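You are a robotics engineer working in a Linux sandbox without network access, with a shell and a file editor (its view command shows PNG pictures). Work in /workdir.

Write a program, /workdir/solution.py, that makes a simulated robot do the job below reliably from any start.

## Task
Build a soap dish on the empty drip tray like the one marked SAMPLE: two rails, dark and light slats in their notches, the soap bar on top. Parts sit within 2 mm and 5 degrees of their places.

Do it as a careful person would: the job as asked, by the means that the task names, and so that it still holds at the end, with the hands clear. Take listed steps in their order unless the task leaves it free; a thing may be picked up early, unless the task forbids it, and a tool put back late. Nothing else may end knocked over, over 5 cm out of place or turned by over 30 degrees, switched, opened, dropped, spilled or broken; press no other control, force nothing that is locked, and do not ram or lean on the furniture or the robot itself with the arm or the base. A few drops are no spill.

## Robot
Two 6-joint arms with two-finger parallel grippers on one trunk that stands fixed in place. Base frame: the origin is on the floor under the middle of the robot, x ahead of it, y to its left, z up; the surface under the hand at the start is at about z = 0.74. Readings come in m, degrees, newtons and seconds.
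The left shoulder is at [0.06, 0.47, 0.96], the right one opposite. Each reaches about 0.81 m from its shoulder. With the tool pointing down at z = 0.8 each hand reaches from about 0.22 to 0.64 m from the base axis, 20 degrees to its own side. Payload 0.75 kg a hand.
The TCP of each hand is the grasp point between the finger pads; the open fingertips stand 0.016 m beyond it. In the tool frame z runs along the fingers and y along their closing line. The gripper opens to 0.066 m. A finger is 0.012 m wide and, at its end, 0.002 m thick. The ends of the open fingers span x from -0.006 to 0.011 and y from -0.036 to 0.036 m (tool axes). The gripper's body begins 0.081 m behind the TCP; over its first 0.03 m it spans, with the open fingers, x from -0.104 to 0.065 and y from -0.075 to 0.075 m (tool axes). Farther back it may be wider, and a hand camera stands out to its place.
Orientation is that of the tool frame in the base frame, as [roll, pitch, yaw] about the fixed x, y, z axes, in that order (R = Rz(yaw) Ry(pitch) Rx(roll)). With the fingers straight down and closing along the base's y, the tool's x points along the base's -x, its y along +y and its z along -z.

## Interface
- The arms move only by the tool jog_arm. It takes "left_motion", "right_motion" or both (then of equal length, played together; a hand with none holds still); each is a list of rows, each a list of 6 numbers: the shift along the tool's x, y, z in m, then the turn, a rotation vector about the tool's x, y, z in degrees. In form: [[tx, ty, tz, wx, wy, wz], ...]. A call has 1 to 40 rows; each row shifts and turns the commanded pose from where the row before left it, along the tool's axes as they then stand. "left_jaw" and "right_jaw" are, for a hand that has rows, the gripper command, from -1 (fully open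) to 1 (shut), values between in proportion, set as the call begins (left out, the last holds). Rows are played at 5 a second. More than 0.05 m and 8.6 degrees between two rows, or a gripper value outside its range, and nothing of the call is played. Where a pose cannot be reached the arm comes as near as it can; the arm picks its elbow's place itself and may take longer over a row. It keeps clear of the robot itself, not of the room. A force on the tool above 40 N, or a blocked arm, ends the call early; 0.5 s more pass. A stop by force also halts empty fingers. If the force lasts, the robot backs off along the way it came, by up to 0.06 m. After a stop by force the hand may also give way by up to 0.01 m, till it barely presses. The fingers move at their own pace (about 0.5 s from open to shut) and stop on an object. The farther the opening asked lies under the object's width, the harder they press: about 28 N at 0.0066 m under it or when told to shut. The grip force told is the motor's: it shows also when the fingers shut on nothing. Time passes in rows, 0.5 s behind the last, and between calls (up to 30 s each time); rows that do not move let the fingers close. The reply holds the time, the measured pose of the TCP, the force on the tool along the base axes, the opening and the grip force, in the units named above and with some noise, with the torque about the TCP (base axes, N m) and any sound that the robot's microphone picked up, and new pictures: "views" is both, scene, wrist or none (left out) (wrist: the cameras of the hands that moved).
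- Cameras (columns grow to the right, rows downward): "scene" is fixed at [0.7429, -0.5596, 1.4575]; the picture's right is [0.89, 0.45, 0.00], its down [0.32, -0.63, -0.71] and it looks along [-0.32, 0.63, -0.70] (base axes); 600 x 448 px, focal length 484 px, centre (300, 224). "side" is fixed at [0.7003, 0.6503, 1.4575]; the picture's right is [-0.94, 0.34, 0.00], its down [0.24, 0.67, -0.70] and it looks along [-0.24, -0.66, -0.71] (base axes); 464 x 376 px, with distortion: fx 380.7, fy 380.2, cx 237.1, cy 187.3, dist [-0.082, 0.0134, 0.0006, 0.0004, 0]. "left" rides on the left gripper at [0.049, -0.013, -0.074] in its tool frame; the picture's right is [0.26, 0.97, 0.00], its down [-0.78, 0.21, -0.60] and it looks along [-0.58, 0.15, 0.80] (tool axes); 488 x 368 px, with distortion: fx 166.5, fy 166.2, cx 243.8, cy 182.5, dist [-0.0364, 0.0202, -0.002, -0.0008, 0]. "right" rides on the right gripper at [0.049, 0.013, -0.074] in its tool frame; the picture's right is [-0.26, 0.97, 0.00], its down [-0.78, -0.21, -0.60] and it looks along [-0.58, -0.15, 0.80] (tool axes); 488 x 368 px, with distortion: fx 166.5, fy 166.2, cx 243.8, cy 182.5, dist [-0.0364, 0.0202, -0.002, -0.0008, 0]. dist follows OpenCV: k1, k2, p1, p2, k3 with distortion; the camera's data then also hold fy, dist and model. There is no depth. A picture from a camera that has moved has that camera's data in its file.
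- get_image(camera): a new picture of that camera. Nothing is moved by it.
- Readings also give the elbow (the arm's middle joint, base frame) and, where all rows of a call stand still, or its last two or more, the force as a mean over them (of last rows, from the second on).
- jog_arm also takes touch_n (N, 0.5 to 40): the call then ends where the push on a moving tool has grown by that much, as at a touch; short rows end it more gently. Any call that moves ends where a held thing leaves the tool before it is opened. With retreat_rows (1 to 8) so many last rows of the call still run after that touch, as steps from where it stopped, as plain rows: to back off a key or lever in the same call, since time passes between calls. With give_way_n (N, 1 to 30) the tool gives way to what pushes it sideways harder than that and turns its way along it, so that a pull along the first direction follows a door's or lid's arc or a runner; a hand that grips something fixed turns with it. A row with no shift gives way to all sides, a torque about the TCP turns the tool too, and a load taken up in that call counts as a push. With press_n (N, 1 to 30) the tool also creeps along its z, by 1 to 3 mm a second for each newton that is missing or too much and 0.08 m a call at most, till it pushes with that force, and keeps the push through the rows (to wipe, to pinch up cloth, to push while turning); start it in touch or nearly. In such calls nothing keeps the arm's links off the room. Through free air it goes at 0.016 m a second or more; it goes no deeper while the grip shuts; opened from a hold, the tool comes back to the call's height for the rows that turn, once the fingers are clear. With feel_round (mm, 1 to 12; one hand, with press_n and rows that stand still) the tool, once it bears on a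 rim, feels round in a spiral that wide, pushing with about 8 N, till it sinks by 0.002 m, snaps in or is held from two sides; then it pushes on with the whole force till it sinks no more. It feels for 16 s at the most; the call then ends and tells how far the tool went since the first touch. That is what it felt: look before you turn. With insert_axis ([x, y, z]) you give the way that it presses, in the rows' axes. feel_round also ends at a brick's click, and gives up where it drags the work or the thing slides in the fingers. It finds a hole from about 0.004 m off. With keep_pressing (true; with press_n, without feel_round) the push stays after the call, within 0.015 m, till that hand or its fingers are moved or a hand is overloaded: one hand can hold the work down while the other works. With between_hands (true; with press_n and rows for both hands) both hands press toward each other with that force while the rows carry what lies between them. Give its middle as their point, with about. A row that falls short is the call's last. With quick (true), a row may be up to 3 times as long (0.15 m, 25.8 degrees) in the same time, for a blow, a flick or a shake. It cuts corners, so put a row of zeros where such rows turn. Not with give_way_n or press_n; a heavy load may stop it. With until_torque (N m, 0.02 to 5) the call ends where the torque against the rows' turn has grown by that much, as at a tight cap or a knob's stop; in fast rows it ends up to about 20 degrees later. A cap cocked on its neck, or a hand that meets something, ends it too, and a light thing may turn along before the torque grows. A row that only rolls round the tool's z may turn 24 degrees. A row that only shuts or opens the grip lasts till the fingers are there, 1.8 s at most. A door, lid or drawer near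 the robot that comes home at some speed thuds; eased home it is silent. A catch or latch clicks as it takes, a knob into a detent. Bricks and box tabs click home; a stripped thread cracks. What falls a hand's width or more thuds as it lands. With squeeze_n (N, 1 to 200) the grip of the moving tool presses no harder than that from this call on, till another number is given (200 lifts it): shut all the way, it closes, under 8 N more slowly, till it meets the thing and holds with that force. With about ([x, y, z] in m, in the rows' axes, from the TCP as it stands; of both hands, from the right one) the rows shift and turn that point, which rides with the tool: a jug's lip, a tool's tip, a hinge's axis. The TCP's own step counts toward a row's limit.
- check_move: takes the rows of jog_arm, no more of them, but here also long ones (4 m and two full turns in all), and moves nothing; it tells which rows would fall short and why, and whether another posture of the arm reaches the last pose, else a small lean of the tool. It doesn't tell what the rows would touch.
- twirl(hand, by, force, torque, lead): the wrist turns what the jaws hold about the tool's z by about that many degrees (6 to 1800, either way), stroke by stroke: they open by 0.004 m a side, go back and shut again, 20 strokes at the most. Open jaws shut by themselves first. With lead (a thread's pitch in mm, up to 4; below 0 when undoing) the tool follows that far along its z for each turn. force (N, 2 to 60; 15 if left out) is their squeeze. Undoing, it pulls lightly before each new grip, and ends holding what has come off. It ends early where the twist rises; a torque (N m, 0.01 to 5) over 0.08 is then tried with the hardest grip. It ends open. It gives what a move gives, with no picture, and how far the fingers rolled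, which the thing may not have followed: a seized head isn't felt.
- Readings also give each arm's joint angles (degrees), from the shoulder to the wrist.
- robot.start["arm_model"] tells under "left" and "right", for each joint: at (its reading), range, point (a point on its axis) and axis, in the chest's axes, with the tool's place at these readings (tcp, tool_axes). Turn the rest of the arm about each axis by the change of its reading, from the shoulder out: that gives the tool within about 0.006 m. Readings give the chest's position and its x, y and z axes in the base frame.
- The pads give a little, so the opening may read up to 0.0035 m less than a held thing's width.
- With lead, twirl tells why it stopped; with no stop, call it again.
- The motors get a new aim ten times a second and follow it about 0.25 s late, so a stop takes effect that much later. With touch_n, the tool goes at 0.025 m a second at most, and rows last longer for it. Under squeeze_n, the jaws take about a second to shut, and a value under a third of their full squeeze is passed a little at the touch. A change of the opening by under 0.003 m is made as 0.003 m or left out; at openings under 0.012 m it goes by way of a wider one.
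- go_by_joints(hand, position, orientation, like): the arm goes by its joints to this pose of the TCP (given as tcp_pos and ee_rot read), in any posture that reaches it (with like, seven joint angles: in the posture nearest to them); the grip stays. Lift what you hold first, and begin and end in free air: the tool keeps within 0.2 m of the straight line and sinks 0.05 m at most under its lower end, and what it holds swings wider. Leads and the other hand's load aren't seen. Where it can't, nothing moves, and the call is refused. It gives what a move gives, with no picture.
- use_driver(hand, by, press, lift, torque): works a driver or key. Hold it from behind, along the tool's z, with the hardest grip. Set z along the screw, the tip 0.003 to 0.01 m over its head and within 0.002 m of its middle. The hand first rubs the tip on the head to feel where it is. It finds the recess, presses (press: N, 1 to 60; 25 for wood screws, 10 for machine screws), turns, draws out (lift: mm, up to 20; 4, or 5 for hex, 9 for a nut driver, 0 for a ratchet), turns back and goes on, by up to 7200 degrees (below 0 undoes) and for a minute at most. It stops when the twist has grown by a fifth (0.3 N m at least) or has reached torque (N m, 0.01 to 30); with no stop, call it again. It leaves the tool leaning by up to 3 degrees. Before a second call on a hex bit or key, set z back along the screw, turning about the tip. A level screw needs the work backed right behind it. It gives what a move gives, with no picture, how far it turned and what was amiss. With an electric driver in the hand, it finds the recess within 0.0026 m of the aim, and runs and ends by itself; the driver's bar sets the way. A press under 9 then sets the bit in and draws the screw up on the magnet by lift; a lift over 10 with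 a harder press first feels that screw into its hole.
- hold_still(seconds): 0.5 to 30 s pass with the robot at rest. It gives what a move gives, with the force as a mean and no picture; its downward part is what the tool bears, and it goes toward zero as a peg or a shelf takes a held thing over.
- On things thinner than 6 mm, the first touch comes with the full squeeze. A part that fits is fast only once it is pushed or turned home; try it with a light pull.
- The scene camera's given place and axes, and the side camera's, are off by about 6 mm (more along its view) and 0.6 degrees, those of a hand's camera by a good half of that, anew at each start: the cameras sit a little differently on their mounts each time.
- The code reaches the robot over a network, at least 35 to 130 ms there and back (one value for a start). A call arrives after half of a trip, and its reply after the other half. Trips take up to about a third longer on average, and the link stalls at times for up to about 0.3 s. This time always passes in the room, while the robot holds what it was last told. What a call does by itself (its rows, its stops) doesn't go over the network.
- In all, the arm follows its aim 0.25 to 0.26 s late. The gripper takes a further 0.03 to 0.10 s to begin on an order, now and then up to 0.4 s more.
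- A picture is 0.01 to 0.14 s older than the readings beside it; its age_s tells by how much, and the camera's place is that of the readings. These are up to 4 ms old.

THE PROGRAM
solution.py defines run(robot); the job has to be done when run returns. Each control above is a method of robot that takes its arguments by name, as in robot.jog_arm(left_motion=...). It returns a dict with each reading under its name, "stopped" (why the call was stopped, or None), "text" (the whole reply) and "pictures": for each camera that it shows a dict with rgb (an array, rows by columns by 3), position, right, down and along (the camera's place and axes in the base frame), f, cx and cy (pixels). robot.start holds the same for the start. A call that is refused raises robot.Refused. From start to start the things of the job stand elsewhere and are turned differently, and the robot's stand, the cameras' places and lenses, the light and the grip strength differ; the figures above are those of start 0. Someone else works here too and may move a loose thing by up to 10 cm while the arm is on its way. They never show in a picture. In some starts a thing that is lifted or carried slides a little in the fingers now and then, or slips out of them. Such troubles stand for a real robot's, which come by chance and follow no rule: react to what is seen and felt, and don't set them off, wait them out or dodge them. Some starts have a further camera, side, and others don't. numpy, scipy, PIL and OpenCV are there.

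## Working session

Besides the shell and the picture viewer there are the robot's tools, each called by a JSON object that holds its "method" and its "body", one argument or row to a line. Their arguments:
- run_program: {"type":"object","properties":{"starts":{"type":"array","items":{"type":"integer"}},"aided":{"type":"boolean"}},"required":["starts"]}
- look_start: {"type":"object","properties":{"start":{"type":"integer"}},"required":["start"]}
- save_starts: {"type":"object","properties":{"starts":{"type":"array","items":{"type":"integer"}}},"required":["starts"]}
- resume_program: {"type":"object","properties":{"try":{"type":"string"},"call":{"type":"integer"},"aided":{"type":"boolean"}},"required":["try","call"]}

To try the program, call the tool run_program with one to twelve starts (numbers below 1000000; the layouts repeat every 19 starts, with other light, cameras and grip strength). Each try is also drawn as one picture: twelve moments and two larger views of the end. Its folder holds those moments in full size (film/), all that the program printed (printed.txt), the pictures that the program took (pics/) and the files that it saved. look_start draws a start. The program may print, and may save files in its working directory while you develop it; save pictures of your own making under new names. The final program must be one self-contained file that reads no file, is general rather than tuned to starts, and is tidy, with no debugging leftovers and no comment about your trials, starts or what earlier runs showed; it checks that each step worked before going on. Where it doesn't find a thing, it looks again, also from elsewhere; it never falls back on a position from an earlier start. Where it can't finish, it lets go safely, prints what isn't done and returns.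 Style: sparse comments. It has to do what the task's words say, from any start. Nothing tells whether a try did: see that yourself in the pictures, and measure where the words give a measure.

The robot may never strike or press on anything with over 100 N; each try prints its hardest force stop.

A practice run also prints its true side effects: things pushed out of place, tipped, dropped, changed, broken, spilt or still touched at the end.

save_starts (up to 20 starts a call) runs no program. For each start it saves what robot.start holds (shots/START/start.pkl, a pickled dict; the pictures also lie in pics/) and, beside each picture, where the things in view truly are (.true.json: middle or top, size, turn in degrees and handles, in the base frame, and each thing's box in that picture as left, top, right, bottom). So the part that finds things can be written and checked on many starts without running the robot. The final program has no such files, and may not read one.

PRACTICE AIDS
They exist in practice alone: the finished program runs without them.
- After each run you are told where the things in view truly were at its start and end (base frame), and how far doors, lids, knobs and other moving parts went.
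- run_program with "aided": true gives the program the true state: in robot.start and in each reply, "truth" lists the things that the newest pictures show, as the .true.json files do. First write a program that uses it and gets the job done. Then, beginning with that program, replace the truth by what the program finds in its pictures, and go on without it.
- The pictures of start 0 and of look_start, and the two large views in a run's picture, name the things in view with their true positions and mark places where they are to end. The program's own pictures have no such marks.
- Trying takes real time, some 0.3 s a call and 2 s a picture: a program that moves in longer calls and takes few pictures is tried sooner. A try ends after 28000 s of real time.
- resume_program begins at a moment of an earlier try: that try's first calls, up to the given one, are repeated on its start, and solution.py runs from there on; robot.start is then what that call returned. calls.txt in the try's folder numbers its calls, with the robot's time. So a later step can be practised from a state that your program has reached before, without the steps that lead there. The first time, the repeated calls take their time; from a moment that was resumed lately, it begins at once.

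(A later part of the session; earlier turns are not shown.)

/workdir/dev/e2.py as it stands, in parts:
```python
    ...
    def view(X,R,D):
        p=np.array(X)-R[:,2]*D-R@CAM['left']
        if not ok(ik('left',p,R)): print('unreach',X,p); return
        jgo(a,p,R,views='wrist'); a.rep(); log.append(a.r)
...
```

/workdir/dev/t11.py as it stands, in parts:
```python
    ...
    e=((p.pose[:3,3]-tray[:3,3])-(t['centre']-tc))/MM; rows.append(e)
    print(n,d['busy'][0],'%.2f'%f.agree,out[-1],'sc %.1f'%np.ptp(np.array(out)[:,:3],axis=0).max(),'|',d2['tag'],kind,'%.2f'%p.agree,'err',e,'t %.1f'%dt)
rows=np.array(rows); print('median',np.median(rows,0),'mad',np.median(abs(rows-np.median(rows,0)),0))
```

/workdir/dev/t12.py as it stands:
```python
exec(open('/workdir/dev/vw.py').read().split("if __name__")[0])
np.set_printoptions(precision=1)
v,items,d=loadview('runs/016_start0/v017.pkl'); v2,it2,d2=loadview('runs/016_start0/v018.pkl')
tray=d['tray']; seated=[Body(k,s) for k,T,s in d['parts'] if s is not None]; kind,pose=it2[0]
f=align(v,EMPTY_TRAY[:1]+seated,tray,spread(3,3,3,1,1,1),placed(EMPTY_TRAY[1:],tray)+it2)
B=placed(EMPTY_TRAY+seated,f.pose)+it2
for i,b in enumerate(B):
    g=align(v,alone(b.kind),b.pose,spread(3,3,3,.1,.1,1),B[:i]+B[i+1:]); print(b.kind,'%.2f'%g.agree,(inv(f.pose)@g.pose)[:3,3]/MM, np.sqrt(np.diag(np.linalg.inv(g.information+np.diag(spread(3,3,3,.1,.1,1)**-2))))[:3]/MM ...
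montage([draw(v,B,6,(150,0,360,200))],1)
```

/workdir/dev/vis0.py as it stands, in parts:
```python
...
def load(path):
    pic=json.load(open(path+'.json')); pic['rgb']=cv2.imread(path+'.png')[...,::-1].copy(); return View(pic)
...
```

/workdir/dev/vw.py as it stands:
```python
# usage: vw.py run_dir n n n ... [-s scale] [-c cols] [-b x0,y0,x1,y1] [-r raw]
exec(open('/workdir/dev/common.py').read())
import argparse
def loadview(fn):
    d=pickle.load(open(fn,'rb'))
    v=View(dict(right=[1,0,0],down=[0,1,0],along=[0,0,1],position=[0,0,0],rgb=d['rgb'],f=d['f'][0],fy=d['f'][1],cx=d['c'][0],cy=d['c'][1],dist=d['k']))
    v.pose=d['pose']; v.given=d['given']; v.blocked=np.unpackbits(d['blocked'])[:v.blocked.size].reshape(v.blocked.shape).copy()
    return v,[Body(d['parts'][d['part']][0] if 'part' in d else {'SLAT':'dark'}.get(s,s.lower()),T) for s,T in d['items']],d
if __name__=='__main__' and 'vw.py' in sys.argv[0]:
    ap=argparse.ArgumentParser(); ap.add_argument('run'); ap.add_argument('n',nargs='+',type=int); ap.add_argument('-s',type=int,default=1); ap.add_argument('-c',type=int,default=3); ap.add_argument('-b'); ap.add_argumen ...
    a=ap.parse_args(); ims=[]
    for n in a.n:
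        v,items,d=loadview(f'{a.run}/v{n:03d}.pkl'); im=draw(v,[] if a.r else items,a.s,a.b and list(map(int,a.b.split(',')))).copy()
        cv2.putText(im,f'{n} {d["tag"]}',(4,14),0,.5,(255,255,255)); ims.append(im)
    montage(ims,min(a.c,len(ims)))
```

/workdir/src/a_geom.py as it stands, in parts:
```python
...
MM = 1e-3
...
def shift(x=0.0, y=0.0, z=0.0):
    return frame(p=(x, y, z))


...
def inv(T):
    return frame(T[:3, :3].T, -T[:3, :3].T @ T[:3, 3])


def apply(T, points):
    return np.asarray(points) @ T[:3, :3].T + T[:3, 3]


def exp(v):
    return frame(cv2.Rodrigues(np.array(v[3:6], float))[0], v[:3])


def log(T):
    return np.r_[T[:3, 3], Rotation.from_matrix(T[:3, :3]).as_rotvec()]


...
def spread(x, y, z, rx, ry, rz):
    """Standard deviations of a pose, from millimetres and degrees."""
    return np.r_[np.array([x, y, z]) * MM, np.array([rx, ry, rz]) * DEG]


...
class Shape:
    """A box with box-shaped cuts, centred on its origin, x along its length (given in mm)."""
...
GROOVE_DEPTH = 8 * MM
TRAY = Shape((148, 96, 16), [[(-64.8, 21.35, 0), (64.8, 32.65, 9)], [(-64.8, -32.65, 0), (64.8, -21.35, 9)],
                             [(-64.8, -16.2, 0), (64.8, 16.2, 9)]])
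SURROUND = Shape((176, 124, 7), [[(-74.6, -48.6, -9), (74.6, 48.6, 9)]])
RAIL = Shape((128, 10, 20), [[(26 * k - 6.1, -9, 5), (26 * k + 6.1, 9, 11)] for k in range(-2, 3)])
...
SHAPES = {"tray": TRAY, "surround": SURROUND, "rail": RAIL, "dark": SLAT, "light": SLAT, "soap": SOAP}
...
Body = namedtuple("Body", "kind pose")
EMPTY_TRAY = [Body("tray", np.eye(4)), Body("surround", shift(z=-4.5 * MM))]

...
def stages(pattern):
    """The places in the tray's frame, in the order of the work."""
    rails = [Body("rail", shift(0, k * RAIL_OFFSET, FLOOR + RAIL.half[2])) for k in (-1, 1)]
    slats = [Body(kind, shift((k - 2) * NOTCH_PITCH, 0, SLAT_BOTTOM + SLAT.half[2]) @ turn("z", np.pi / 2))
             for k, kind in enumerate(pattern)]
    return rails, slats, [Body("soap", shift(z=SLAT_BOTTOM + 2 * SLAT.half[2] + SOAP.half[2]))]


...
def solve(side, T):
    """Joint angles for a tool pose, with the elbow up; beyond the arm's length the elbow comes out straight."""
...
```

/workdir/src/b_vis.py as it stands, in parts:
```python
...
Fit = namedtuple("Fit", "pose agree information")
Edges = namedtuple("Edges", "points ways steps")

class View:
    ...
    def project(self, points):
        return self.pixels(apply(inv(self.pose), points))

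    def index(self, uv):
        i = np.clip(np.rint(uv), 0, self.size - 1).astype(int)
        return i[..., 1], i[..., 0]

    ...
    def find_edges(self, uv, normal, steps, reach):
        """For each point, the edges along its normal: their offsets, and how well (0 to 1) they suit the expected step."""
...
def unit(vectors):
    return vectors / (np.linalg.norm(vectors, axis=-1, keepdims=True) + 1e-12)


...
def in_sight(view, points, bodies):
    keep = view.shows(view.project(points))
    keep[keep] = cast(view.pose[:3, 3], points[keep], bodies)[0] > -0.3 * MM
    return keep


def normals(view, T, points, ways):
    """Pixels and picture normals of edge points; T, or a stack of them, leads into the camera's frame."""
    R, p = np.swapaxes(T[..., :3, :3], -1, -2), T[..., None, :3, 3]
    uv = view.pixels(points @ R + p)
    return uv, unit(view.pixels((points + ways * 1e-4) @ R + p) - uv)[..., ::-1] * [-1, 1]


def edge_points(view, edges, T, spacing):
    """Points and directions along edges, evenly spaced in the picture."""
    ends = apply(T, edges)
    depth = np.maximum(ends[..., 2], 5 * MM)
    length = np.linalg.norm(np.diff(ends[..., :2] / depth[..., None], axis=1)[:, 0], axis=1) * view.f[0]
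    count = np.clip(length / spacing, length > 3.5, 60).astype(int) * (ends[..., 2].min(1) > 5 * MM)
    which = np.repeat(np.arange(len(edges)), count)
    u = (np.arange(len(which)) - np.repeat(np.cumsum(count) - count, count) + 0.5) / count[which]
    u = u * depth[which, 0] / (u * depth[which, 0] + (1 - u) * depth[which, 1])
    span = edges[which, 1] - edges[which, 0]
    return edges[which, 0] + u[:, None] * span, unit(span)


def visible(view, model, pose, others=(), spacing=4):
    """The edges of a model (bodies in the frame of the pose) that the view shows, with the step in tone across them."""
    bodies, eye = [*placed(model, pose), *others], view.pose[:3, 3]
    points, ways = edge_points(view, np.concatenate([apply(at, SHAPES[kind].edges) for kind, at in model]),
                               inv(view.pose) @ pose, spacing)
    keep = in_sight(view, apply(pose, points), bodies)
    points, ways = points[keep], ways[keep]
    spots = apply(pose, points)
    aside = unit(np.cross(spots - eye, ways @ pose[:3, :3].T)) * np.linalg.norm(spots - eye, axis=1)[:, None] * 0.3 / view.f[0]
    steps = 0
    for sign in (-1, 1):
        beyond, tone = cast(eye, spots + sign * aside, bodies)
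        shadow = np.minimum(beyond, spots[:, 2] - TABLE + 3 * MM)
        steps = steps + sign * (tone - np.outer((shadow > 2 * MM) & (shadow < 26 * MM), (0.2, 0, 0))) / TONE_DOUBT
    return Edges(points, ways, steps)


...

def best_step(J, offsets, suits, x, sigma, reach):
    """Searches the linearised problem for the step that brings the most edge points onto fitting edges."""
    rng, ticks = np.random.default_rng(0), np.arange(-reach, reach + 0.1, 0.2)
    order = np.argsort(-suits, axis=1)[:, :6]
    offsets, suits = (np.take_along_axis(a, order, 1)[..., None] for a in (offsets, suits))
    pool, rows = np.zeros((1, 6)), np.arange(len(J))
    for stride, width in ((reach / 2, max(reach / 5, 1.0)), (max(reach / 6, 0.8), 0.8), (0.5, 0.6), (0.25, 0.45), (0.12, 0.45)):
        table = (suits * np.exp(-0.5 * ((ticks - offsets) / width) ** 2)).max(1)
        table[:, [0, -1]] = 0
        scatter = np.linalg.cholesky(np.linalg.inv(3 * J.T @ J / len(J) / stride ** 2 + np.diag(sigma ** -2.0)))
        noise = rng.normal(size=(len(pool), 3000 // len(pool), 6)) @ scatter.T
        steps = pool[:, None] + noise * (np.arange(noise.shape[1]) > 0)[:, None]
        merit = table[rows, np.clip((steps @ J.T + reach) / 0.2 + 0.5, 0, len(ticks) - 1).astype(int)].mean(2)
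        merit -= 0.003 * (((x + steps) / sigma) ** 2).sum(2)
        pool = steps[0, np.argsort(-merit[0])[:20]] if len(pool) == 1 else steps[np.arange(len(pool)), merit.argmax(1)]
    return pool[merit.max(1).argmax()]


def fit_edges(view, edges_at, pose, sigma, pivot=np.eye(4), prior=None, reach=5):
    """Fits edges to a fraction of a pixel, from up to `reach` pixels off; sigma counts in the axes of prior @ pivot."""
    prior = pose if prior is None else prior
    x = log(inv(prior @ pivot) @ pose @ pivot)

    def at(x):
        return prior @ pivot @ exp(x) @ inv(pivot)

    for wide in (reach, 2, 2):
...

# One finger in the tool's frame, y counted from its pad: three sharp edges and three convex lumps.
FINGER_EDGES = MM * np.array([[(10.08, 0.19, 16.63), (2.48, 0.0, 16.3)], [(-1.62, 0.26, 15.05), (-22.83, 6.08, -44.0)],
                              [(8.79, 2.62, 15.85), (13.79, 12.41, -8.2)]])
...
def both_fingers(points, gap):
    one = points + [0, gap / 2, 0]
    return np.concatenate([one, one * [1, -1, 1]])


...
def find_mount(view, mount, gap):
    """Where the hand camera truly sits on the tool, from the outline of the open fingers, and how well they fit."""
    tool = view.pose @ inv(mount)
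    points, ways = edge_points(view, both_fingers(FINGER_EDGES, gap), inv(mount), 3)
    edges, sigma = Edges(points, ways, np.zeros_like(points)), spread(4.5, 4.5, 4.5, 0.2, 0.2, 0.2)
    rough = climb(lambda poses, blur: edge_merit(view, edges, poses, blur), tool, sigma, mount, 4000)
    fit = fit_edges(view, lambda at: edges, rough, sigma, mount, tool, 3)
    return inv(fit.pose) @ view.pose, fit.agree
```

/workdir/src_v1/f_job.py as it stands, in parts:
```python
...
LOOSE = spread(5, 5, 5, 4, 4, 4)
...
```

View /workdir/dev/z.png

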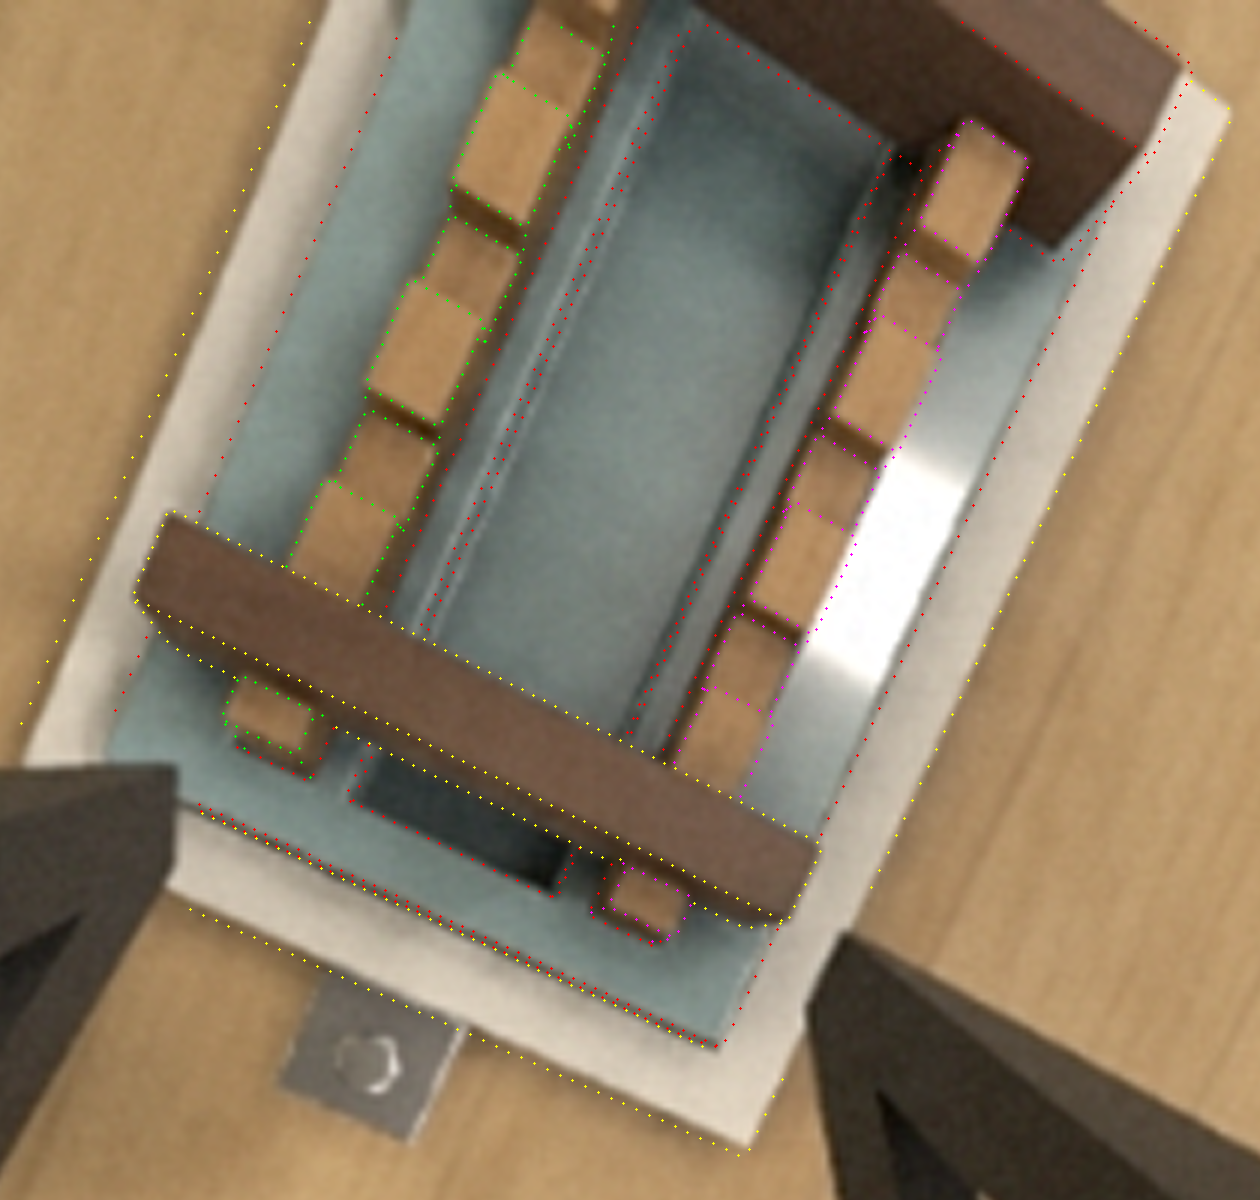

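```bash
cd /workdir && python - <<'EOF'
p='src/b_vis.py'; s=open(p).read()
s=s.replace('Edges = namedtuple("Edges", "points ways steps")','Edges = namedtuple("Edges", "points ways steps owners")')
s=s.replace('''    """Points and directions along edges, evenly spaced in the picture."""''','''    """Points along edges, evenly spaced in the picture, with their directions and their edges' numbers."""''')
s=s.replace("    return edges[which, 0] + u[:, None] * span, unit(span)\n","    return edges[which, 0] + u[:, None] * span, unit(span), which\n")
s=s.replace('''    points, ways = edge_points(view, np.concatenate([apply(at, SHAPES[kind].edges) for kind, at in model]),
                               inv(view.pose) @ pose, spacing)
    keep = in_sight(view, apply(pose, points), bodies)
    points, ways = points[keep], ways[keep]
''','''    edges = [apply(at, SHAPES[kind].edges) for kind, at in model]
    points, ways, which = edge_points(view, np.concatenate(edges), inv(view.pose) @ pose, spacing)
    keep = in_sight(view, apply(pose, points), bodies)
    points, ways, owners = points[keep], ways[keep], np.repeat(range(len(edges)), list(map(len, edges)))[which[keep]]
''')
s=s.replace("    return Edges(points, ways, steps)\n","    return Edges(points, ways, steps, owners)\n")
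a=s.index("def fit_edges("); b=s.index("# One finger")
s=s[:a]+'''def fit_edges(view, edges_at, pose, sigma, pivot=np.eye(4), prior=None, reach=5, count=1):
    """Fits edges to a fraction of a pixel, from up to `reach` pixels off; sigma counts in the axes of prior @ pivot.

    Of `count` bodies, all but the first may also slide a little by themselves."""
    prior = pose if prior is None else prior
    x, slides = log(inv(prior @ pivot) @ pose @ pivot), np.zeros(2 * count - 2)
    stiffness = np.diag(np.r_[sigma, np.full(len(slides), 0.6 * MM)] ** -2.0)

    def at(x):
        return prior @ pivot @ exp(x) @ inv(pivot)

    for wide in (reach, 2, 2):
        points, ways, steps, owners = edges_at(at(x))
        if len(points) < 6:
            return Fit(at(x), 0.0, np.zeros((6, 6)))
        uv, normal = normals(view, inv(view.pose) @ at(x), points, ways)
        nudged = [at(x + d) for d in np.eye(6) * 1e-5] + [at(x) @ shift(x=1e-5), at(x) @ shift(y=1e-5)]
        J = np.stack([((view.project(apply(T, points)) - uv) * normal).sum(1) / 1e-5 for T in nudged], 1)
        J = np.hstack([J[:, :6], *(J[:, 6:] * (owners == k)[:, None] for k in range(1, count))])
        offsets, suits = view.find_edges(uv, normal, steps, wide)
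        gap = uv[:, None] - uv
        across = abs((gap * normal).sum(2))
        clear = np.where(((across > 0.3) & (across < 2.5) & ((gap ** 2).sum(2) < 16)).any(1), 0.3, 1.0)
        step = np.r_[best_step(J[:, :6], offsets, suits, x, sigma, wide) if wide > 2 else np.zeros(6), slides]
        for width in (1.2, 0.8, 0.6, 0.45, 0.45, 0.45):
            miss = offsets - (J @ step)[:, None]
            nearest = np.arange(len(J)), (suits / (1 + (miss / width) ** 2)).argmax(1)
            weight = clear * suits[nearest] / (1 + (miss[nearest] / width) ** 2) ** 2
            normal_matrix = J.T * weight @ J + stiffness
            step = np.linalg.solve(normal_matrix, J.T @ (weight * offsets[nearest]) - stiffness[:, :6] @ x)
        x, slides = x + step[:6], step[6:]
    expected = clear * np.clip(np.linalg.norm(steps, axis=1) / 1.5, 0.15, 1)
    agree = expected @ ((abs(miss[nearest]) < 0.8) & (suits[nearest] > 0.3)) / max(expected.sum(), 8)
    KEEP[:] = [points, ways, steps, owners, J, weight, offsets[nearest], step, normal, uv, suits[nearest]]
    return Fit(at(x), agree, np.linalg.inv(np.linalg.inv(normal_matrix)[:6, :6]) - stiffness[:6, :6])


KEEP = []


def align(view, model, pose, sigma, others=(), pivot=np.eye(4), prior=None, reach=5):
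    return fit_edges(view, lambda at: visible(view, model, at, others), pose, sigma, pivot, prior, reach, len(model))


'''+s[b:]
s=s.replace('''    points, ways = edge_points(view, both_fingers(FINGER_EDGES, gap), inv(mount), 3)
    edges, sigma = Edges(points, ways, np.zeros_like(points)),''','''    points, ways, _ = edge_points(view, both_fingers(FINGER_EDGES, gap), inv(mount), 3)
    edges, sigma = Edges(points, ways, np.zeros_like(points), None),''')
open(p,'w').write(s)
EOF
FR=1 SRC=a-b python dev/t11.py runs/016_start0 | cut -c1-130
cat > dev/ba.py <<'EOF'
# bundle adjustment of the shapes' grid values
exec(open('/workdir/dev/vw.py').read().split("if __name__")[0])
np.set_printoptions(precision=2)
P={}
def key(kind,a,c): return ({'dark':'slat','light':'slat'}.get(kind,kind),'xyz'[a],round((abs(c) if a<2 else c)/MM,2))
blocks=[]
rails=[Body('rail',s.pose) for s in stages('ddddd')[0]]
jobs=[]
for run in sys.argv[1:]:
    N=len(glob.glob(run+'/v*.pkl'))
    for n in range(1,N+1):
        v,items,d=loadview(f'{run}/v{n:03d}.pkl')
        if d['tag']!='tray': continue
        tray=items[0][1]; nxt=loadview(f'{run}/v{n+1:03d}.pkl') if n<N else None
        if 'parts' in d:
            seated=[Body(k,s) for k,T,s in d['parts'] if s is not None]; others=nxt[1] if nxt and nxt[2]['call']==d['call'] else []
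            if '016' in run and n>24: continue
        else:
            if n>6: continue
            seated=[];others=[]
        model=EMPTY_TRAY+seated
        f=align(v,model,tray,LOOSE if 0 else spread(4,4,4,2,2,2),others,reach=7)
        if f.agree<.75: continue
        pts,ways,steps,own,J,w,off,step,nrm,uv,su=KEEP; cols={}
        for i in range(len(pts)):
            kind,at=model[own[i]]; q=apply(inv(at),pts[i]); wq=at[:3,:3].T@ways[i]
            for a in range(3):
                if abs(wq[a])>.5: continue
                dp=at[:3,a]*(np.sign(q[a]) if a<2 else 1)*1e-5
                dd=((v.project(apply(f.pose,pts[i]+dp))-v.project(apply(f.pose,pts[i])))@nrm[i])/1e-5*MM
                cols.setdefault(P.setdefault(key(kind,a,q[a]),len(P)+1),np.zeros(len(pts)))[i]=dd
        cols[0]=-np.tanh(steps[:,0])   # bright side grows
        blocks.append((J,w,off,cols))
n=len(P)+1; H=np.zeros((n,n)); g=np.zeros(n)
for J,w,off,cols in blocks:
    G=np.zeros((len(J),n))
    for k,c in cols.items(): G[:,k]=c
    w=w/.3**2/3
    A=J.T*w@J+np.diag(np.r_[spread(9,9,9,4,4,4),np.full(J.shape[1]-6,.6*MM)]**-2.); B=J.T*w@G; K=np.linalg.solve(A,B)
    H+=G.T*w@G-B.T@K; g+=G.T@(w*off)-K.T@(J.T@(w*off))
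known={('tray','x',74),('tray','y',48),('tray','z',8),('rail','x',64),('rail','y',5),('rail','z',10),('slat','x',44),('slat','y',5.5),('slat','z',9),('slat','z',-9),('surround','z',-3.5)}
sg=np.ones(n)
for k,i in P.items(): sg[i]=.02 if k in known else 1.5
C=np.linalg.inv(H+np.diag(sg**-2)); x=C@g
print(len(blocks),'views; bright bias px %.2f +- %.2f'%(x[0],C[0,0]**.5))
for k,i in sorted(P.items()):
    if k not in known and C[i,i]**.5<.6: print(k,'-> %.2f +- %.2f'%(k[2]+x[i],C[i,i]**.5))
EOF
SRC=a-b python dev/ba.py runs/014_start0 runs/015_start0 runs/016_start0
```

```text
4 r 0.84 [-0.7  0.4 -0.9  0.6 -0.2 -0.1] sc 0.1 | held dark 0.85 err [ 1.2 -0.8 -1.2] t 0.1
6 r 0.83 [-0.5  0.2 -0.7  0.8  0.3  0.1] sc 1.4 | held dark 0.84 err [ 1.   0.  -1.3] t 0.2
8 r 0.90 [-0.8 -0.3 -1.5 -0.9  0.3  0.1] sc 0.0 | part dark 0.95 err [ 1.3  0.9 -0. ] t 0.3
13 l 0.83 [-0.1 -0.1  0.   0.3  0.2  0. ] sc 1.2 | held dark 0.86 err [ 0.3  0.3 -1. ] t 0.2
15 l 0.90 [ 0.9  0.3 -0.9 -0.3 -0.4 -0.1] sc 1.0 | held dark 0.84 err [ 0.1  1.5 -0.7] t 0.2
17 l 0.81 [ 0.1 -0.2  0.1  0.2  0.   0.1] sc 0.4 | part dark 0.96 err [ 0.4  0.1 -2.2] t 0.4
22 l 0.90 [-0.1 -0.1 -0.3 -0.3  0.   0.1] sc 0.1 | held dark 0.97 err [-0.3  1.3  0.3] t 0.2
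24 l 0.89 [-0.1 -0.1 -0.4  0.  -0.1  0. ] sc 0.1 | held dark 0.96 err [-0.3  0.3 -0.4] t 0.3
26 l 0.80 [ 0.1 -0.1 -0.8  0.3  0.1  0.1] sc 0.9 | part dark 0.35 err [-0.7 -3.8 -5.5] t 0.4
31 l 0.75 [ 0.6  0.3 -0.9 -0.6 -0.3 -0.1] sc 0.1 | held light 0.78 err [-0.3  0.1 -1.4] t 0.2
33 l 0.73 [ 0.3  0.  -0.1 -0.7 -0.4 -0.2] sc 0.6 | held light 0.79 err [-0.6  0.2 -2.4] t 0.2
35 l 0.67 [ 0.1 -0.2 -0.1  0.4  0.2  0.2] sc 0.1 | part light 0.84 err [-0.  -0.4 -2.1] t 0.4
44 l 0.73 [ 0.  -0.  -0.3  0.   0.2  0.2] sc 0.1 | held light 0.86 err [-0.5 -0.4 -0.3] t 0.3
46 l 0.70 [-0.  -0.  -0.5  0.8  0.4  0.1] sc 0.2 | held light 0.88 err [ 0.8 -0.6  0.1] t 0.3
48 l 0.74 [ 0.3 -0.3 -0.9 -0.2 -0.2  0.1] sc 0.1 | part light 0.82 err [ 0.3 -0.2  0.6] t 0.4
median [ 0.1  0.1 -1. ] mad [0.5 0.5 1. ]
20 views; bright bias px -0.02 +- 0.02
('rail', 'x', np.float64(6.1)) -> 6.06 +- 0.08
('rail', 'x', np.float64(19.9)) -> 19.98 +- 0.08
('rail', 'x', np.float64(32.1)) -> 32.11 +- 0.09
('rail', 'x', np.float64(45.9)) -> 45.97 +- 0.14
('rail', 'x', np.float64(58.1)) -> 58.12 +- 0.13
('rail', 'z', np.float64(5.0)) -> 5.04 +- 0.14
('surround', 'x', np.float64(74.6)) -> 74.60 +- 0.15
('surround', 'x', np.float64(88.0)) -> 87.62 +- 0.14
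('surround', 'y', np.float64(48.6)) -> 48.87 +- 0.12
('surround', 'y', np.float64(62.0)) -> 61.72 +- 0.11
('surround', 'z', np.float64(3.5)) -> 3.92 +- 0.24
('tray', 'x', np.float64(64.8)) -> 64.88 +- 0.05
('tray', 'y', np.float64(16.2)) -> 16.25 +- 0.03
('tray', 'y', np.float64(21.35)) -> 21.34 +- 0.03
('tray', 'y', np.float64(32.65)) -> 32.72 +- 0.03
('tray', 'z', np.float64(0.0)) -> 0.33 +- 0.12
```

```bash
cd /workdir && python - <<'EOF'
p='src/a_geom.py'; s=open(p).read()
s=s.replace("SURROUND = Shape((176, 124, 7), [[(-74.6, -48.6, -9), (74.6, 48.6, 9)]])","SURROUND = Shape((175.4, 123.4, 7.4), [[(-74.7, -48.7, -9), (74.7, 48.7, 9)]])")
s=s.replace('shift(z=-4.5 * MM))]','shift(z=-4.3 * MM))]')
s=s.replace('''TRAY = Shape((148, 96, 16), [[(-64.8, 21.35, 0), (64.8, 32.65, 9)], [(-64.8, -32.65, 0), (64.8, -21.35, 9)],
                             [(-64.8, -16.2, 0), (64.8, 16.2, 9)]])''','''TRAY = Shape((148, 96, 16), [[(-64.8, low, 0.2), (64.8, high, 9)] for low, high in ((-32.7, -21.3), (-16.3, 16.3), (21.3, 32.7))])''')
open(p,'w').write(s)
p='dev/t11.py'; s=open(p).read()
s=s.replace("'t %.1f'%dt)","'tz %.1f'%(t['centre'][2]*1e3), 'sd',np.sqrt(np.diag(np.linalg.inv(p.information+np.eye(6))))[:3]/MM)")
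open(p,'w').write(s)
EOF
FR=1 SRC=a-b python dev/t11.py runs/016_start0 | cut -c1-150; SRC=a-b python dev/t12.py
```

```text
4 r 0.86 [-0.5  0.2 -0.6  0.6 -0.3 -0.2] sc 0.4 | held dark 0.85 err [ 1.3 -0.7 -1.6] tz 799.0 sd [1.4 0.9 4.3]
6 r 0.85 [-0.4  0.2 -0.6  0.7  0.2  0.1] sc 1.8 | held dark 0.84 err [ 1.   0.2 -1.5] tz 786.0 sd [1.4 0.9 4.2]
8 r 0.90 [-0.6 -0.3 -1.2 -0.9  0.2  0.1] sc 0.0 | part dark 0.95 err [ 1.3  1.  -0.3] tz 767.0 sd [0.9 0.6 1.5]
13 l 0.93 [ 0.9  0.2 -0.8 -0.3 -0.1 -0. ] sc 0.3 | held dark 0.86 err [-0.4  1.   0.1] tz 794.0 sd [0.7 0.2 1. ]
15 l 0.94 [ 0.6  0.2 -0.6 -0.3 -0.3 -0.1] sc 0.2 | held dark 0.84 err [ 0.2  1.1 -1. ] tz 784.0 sd [0.7 0.2 1. ]
17 l 0.82 [ 0.  -0.2  0.2  0.2  0.1  0.1] sc 1.9 | part dark 0.96 err [ 0.4  0.1 -2.4] tz 767.0 sd [1.1 0.5 2.1]
22 l 0.91 [-0.  -0.2 -0.3 -0.2  0.   0.1] sc 0.1 | held dark 0.97 err [-0.1  1.3  0.3] tz 799.0 sd [0.6 0.1 0.6]
24 l 0.89 [-0.1 -0.1 -0.4  0.1 -0.1  0. ] sc 0.1 | held dark 0.98 err [-0.3  0.3 -0.4] tz 783.0 sd [0.6 0.2 0.6]
26 l 0.85 [ 0.1 -0.1 -0.7  0.3  0.2  0.1] sc 0.3 | part dark 0.35 err [-0.7 -3.8 -5.6] tz 773.0 sd [2.3 2.9 5. ]
31 l 0.77 [ 0.6  0.3 -0.9 -0.5 -0.2 -0.1] sc 0.1 | held light 0.78 err [-0.2  0.  -1.5] tz 799.0 sd [0.6 0.2 1.4]
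33 l 0.72 [ 0.3  0.  -0.1 -0.7 -0.4 -0.1] sc 0.5 | held light 0.79 err [-0.6  0.2 -2.4] tz 790.0 sd [0.6 0.2 1.5]
35 l 0.63 [ 0.1 -0.2 -0.1  0.3  0.4  0.1] sc 0.2 | part light 0.84 err [-0.1 -0.4 -2.2] tz 767.0 sd [0.6 0.3 1. ]
44 l 0.75 [ 0.   0.  -0.3  0.   0.2  0.3] sc 0.1 | held light 0.86 err [-0.5 -0.4 -0.3] tz 796.0 sd [0.4 0.2 1.9]
46 l 0.72 [ 0.1  0.  -0.4  0.4  0.4  0.4] sc 0.4 | held light 0.90 err [ 0.4 -0.5  0.1] tz 783.0 sd [0.4 0.2 1.7]
48 l 0.76 [ 0.3 -0.2 -0.8 -0.1 -0.1  0.1] sc 0.1 | part light 0.82 err [ 0.3 -0.2  0.6] tz 767.0 sd [0.7 0.7 1.5]
median [-0.1  0.1 -1. ] mad [0.4 0.4 1.1]
tray 0.73 [-0.  -0.   0.2] [0.2 0.1 0.4]
surround 0.99 [ 1.1 -0.7 -6.5] [0.2 0.1 0.3]
rail 0.98 [  0.1 -26.6   9.6] [0.4 0.2 0.7]
rail 0.97 [ 0.5 27.6  9.3] [0.4 0.2 0.8]
dark 0.95 [53.6  1.  18. ] [0.7 1.8 1.9]
dark 0.95 [-50.7   1.7  15.6] [0.7 0.4 1.6]
```

```bash
cd /workdir && python - <<'EOF'
p='src/b_vis.py'; s=open(p).read()
a=s.index("def best_step("); b=s.index("def fit_edges(")
s=s[:a]+'''def seeds(J, offsets, suits, x, sigma, reach):
    """Those of many random steps that bring the most edge points near fitting edges."""
    ticks = np.arange(-reach, reach + 0.1, 0.25)
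    table = (suits[..., None] * np.exp(-0.5 * ((ticks - offsets[..., None]) / max(reach / 6, 0.8)) ** 2)).max(1)
    table[:, [0, -1]] = 0
    scatter = np.linalg.cholesky(np.linalg.inv(12 * J.T @ J / len(J) / reach ** 2 + np.diag(sigma ** -2.0)))
    steps = np.random.default_rng(0).normal(size=(4000, 6)) @ scatter.T
    merit = table[np.arange(len(J)), np.clip((steps @ J.T + reach) * 4 + 0.5, 0, len(ticks) - 1).astype(int)].mean(1)
    return steps[np.argsort(0.003 * (((x + steps) / sigma) ** 2).sum(1) - merit)[:30]]


'''+s[b:]
a=s.index("        offsets, suits = view.find_edges(uv, normal, steps, wide)"); b=s.index("KEEP = []")
s=s[:a]+'''        offsets, suits = view.find_edges(uv, normal, steps, wide)
        order = np.argsort(-suits, axis=1)[:, :wide]
        offsets, suits = (np.take_along_axis(a, order, 1) for a in (offsets, suits))
        gap = uv[:, None] - uv
        across = abs((gap * normal).sum(2))
        clear = np.where(((across > 0.3) & (across < 2.5) & ((gap ** 2).sum(2) < 16)).any(1), 0.3, 1.0)
        moves = np.r_[np.zeros(6), slides][None]
        if wide > 2:
            moves = np.vstack([moves, np.pad(seeds(J[:, :6], offsets, suits, x, sigma, wide), ((0, 0), (0, len(slides))))])
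        for width in (1.5, 1.2, 1.0, 0.8, 0.7, 0.6, 0.5, 0.5)[-8 if wide > 2 else -4:]:
            miss = offsets - (moves @ J.T)[..., None]
            near = suits / (1 + (miss / width) ** 2)
            which = np.arange(len(J)), near.argmax(2)
            weight = clear * near.max(2) ** 2 / (suits[which] + 1e-9)
            matrices = J.T * weight[:, None] @ J + stiffness
            moves = np.linalg.solve(matrices, ((weight * offsets[which]) @ J - stiffness[:, :6] @ x)[..., None])[..., 0]
        best = (near.max(2) @ clear - (((x + moves[:, :6]) / sigma) ** 2).sum(1)).argmax()
        x, slides = x + moves[best, :6], moves[best, 6:]
    expected = clear * np.clip(np.linalg.norm(steps, axis=1) / 1.5, 0.15, 1)
    agree = expected @ ((abs(miss[best]) < 0.8) & (suits > 0.3)).any(1) / max(expected.sum(), 8)
    KEEP[:] = [points, ways, steps, owners, J, weight[best], offsets[which][best], moves[best], normal, uv, suits[which][best]]
    return Fit(at(x), agree, np.linalg.inv(np.linalg.inv(matrices[best])[:6, :6]) - stiffness[:6, :6])


'''+s[b:]
open(p,'w').write(s)
EOF
FR=1 SRC=a-b python dev/t11.py runs/016_start0 | cut -c1-150; time SRC=a-b python dev/t12.py
```

```text
4 r 0.91 [-0.6  0.3 -1.  -0.1  0.1  0. ] sc 0.1 | held dark 0.85 err [ 0.5 -0.4 -0.9] tz 799.0 sd [1.3 0.9 4.3]
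6 r 0.94 [-0.4  0.1 -0.3 -0.2  0.1  0. ] sc 0.6 | held dark 0.81 err [ 0.3  0.4 -2.7] tz 786.0 sd [1.4 1.1 4.4]
8 r 0.85 [-0.7 -0.3 -1.3 -0.9  0.2  0.1] sc 0.0 | part dark 0.95 err [ 1.3  1.  -0.4] tz 767.0 sd [0.9 0.6 1.6]
13 l 0.92 [ 0.8  0.1 -0.7 -0.2 -0.1 -0. ] sc 0.4 | held dark 0.86 err [-0.4  0.9  0.1] tz 794.0 sd [0.7 0.2 1. ]
15 l 0.94 [ 0.5  0.2 -0.6 -0.2 -0.4 -0.1] sc 0.1 | held dark 0.84 err [ 0.2  1.  -1. ] tz 784.0 sd [0.7 0.2 1. ]
17 l 0.87 [ 0.6 -0.3 -1.6 -1.4 -0.2  0.1] sc 0.0 | part dark 0.94 err [ 0.1  0.6 -0.4] tz 767.0 sd [1.  0.4 2. ]
22 l 0.90 [-0.1 -0.2 -0.3 -0.1  0.   0.1] sc 0.1 | held dark 0.93 err [ 0.4  1.1 -0.6] tz 799.0 sd [0.7 0.2 1.1]
24 l 0.88 [-0.1 -0.1 -0.4  0.2 -0.1  0. ] sc 0.1 | held dark 0.89 err [-0.7  0.1 -1.3] tz 783.0 sd [0.6 0.1 0.6]
26 l 0.85 [ 0.1 -0.2 -1.   0.1  0.   0.1] sc 0.1 | part dark 0.35 err [-0.6 -3.8 -5.3] tz 773.0 sd [2.2 2.8 4.8]
31 l 0.77 [ 0.5  0.3 -0.9 -0.4 -0.2 -0.1] sc 1.8 | held light 0.78 err [-0.2 -0.  -1.4] tz 799.0 sd [0.6 0.2 1.4]
33 l 0.71 [ 0.2  0.  -0.  -0.7 -0.4 -0.2] sc 0.6 | held light 0.79 err [-0.6  0.1 -2.5] tz 790.0 sd [0.6 0.2 1.5]
35 l 0.74 [ 0.7 -0.3 -0.6  0.4 -0.4  0.4] sc 1.5 | part light 0.85 err [ 0.2 -0.1 -1.4] tz 767.0 sd [0.6 0.3 1. ]
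44 l 0.75 [ 0.   0.  -0.3  0.   0.2  0.3] sc 0.1 | held light 0.86 err [-0.5 -0.3 -0.2] tz 796.0 sd [0.4 0.2 1.9]
46 l 0.72 [ 0.1  0.  -0.4  0.3  0.4  0.4] sc 0.1 | held light 0.90 err [ 0.3 -0.5 -0. ] tz 783.0 sd [0.4 0.2 1.7]
48 l 0.76 [ 0.2 -0.2 -0.8 -0.1 -0.1  0.2] sc 0.1 | part light 0.82 err [ 0.2 -0.2  0.6] tz 767.0 sd [0.7 0.6 1.4]
median [ 0.2  0.1 -0.9] mad [0.3 0.4 0.6]
tray 0.79 [ 0.1  0.6 -2.6] [0.2 0.1 0.4]
surround 1.00 [ 0.8  0.1 -5.4] [0.2 0.1 0.3]
rail 0.99 [  0.1 -26.8   9.8] [0.4 0.2 0.7]
rail 0.95 [ 0.5 27.6 10.5] [0.4 0.2 0.8]
dark 0.63 [52.6  1.  18.6] [0.7 2.  2. ]
dark 0.94 [-50.9   1.6  16.9] [0.7 0.4 1.6]
real	0m1.144s
user	0m1.677s
sys	0m0.081s
```

```bash
cd /workdir && cat > /tmp/m.py <<'EOF'
import cv2,numpy as np,os
ims=[cv2.imread(f'/workdir/shots/{s}/pics/000_scene.png') for s in (2,5,7,9,12,16)]
ims=[cv2.resize(i,(540,404)) for i in ims]
cv2.imwrite('/workdir/dev/z.png',np.vstack([np.hstack(ims[:3]),np.hstack(ims[3:])]))
print([s for s in range(19) if os.path.exists(f'/workdir/shots/{s}/pics/000_side.png')])
EOF
python /tmp/m.py; cat > /tmp/m2.py <<'EOF'
exec(open('/workdir/dev/common.py').read())
for s in range(19):
    th={}
    for c in ['scene','side','left','right']:
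        try: t=json.load(open(f'/workdir/shots/{s}/pics/000_{c}.true.json'))
        except: continue
        for x in t['things']: th[(x['name'],tuple(x['centre']))]=x
    L=list(th.values()); tr=[x for x in L if x['name']=='drip tray']; t=np.array(tr[0]['centre'][:2]) if tr else np.array([.638,.08])
    P=np.array([x['centre'][:2] for x in L if any(k in x['name'] for k in('rail','slat','soap bar'))])-t
    print(s,t,len(P),(P.min(0)*1e3).round(),(P.max(0)*1e3).round(),[(x['name'].split()[-1][:6],*((np.array(x['centre'][:2])-t)*1e3).round().astype(int).tolist()) for x in L if not any(k in x['name'] for k in('rail','slat','soap bar','drip'))])
EOF
SRC=a-b python /tmp/m2.py
```

```text
[0, 1, 2, 3, 4, 5, 6, 7, 8, 9, 10, 11, 12, 13, 14, 15, 16, 17, 18]
0 [0.59 0.03] 8 [-257. -221.] [112. 244.] [('bottle', -140, -335), ('bottle', -50, -315), ('bottle', 45, -345)]
1 [ 0.59 -0.02] 8 [-269. -178.] [  7. 238.] [('bottle', -140, -335), ('bottle', -50, -315), ('bottle', 45, -345)]
2 [ 0.59 -0.02] 8 [-265. -255.] [144. 270.] [('bottle', -140, -335), ('bottle', -50, -315), ('bottle', 45, -345)]
3 [0.59 0.03] 8 [-284. -229.] [106. 221.] [('bottle', -140, -335), ('bottle', -50, -315)]
4 [ 0.59 -0.02] 8 [-274. -158.] [-54. 248.] [('bottle', -140, -335), ('bottle', -50, -315), ('bottle', 45, -345)]
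5 [ 0.59 -0.02] 8 [-270. -196.] [ 86. 245.] [('bottle', -140, -335), ('bottle', -50, -315), ('bottle', 45, -345)]
6 [0.59 0.03] 8 [-292. -187.] [-15. 269.] [('bottle', -140, -335), ('bottle', -50, -315), ('bottle', 45, -345)]
7 [ 0.59 -0.02] 8 [-265. -134.] [ 32. 243.] [('bottle', -140, -335), ('bottle', -50, -315)]
8 [ 0.59 -0.02] 8 [-254. -208.] [-12. 268.] [('bottle', -140, -335), ('bottle', -50, -315)]
9 [0.64 0.08] 8 [-291. -213.] [ 46. 240.] [('bottle', -140, -335), ('bottle', -50, -315)]
10 [0.59 0.08] 8 [-302. -276.] [ 76. 239.] [('bottle', -140, -335), ('bottle', -50, -315)]
11 [0.59 0.08] 8 [-246. -212.] [137. 182.] [('bottle', -140, -335), ('bottle', -50, -315)]
12 [ 0.59 -0.07] 8 [-238. -208.] [ 36. 250.] [('bottle', -140, -335), ('bottle', -50, -315)]
13 [ 0.59 -0.02] 8 [-266. -188.] [ 27. 256.] [('bottle', -140, -335), ('bottle', -50, -315)]
14 [ 0.59 -0.02] 8 [-295. -175.] [ 40. 216.] [('bottle', -140, -335)]
15 [ 0.59 -0.07] 8 [-280. -127.] [-67. 286.] [('bottle', -140, -335), ('bottle', -50, -315)]
16 [ 0.59 -0.07] 8 [-205. -194.] [ 39. 210.] [('bottle', -140, -335), ('bottle', -50, -315), ('bottle', 45, -345)]
17 [ 0.59 -0.02] 8 [-220. -245.] [-29. 206.] [('bottle', -140, -335)]
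18 [0.59 0.03] 8 [-250. -198.] [  6. 246.] [('bottle', -140, -335), ('bottle', -50, -315), ('bottle', 45, -345)]
```

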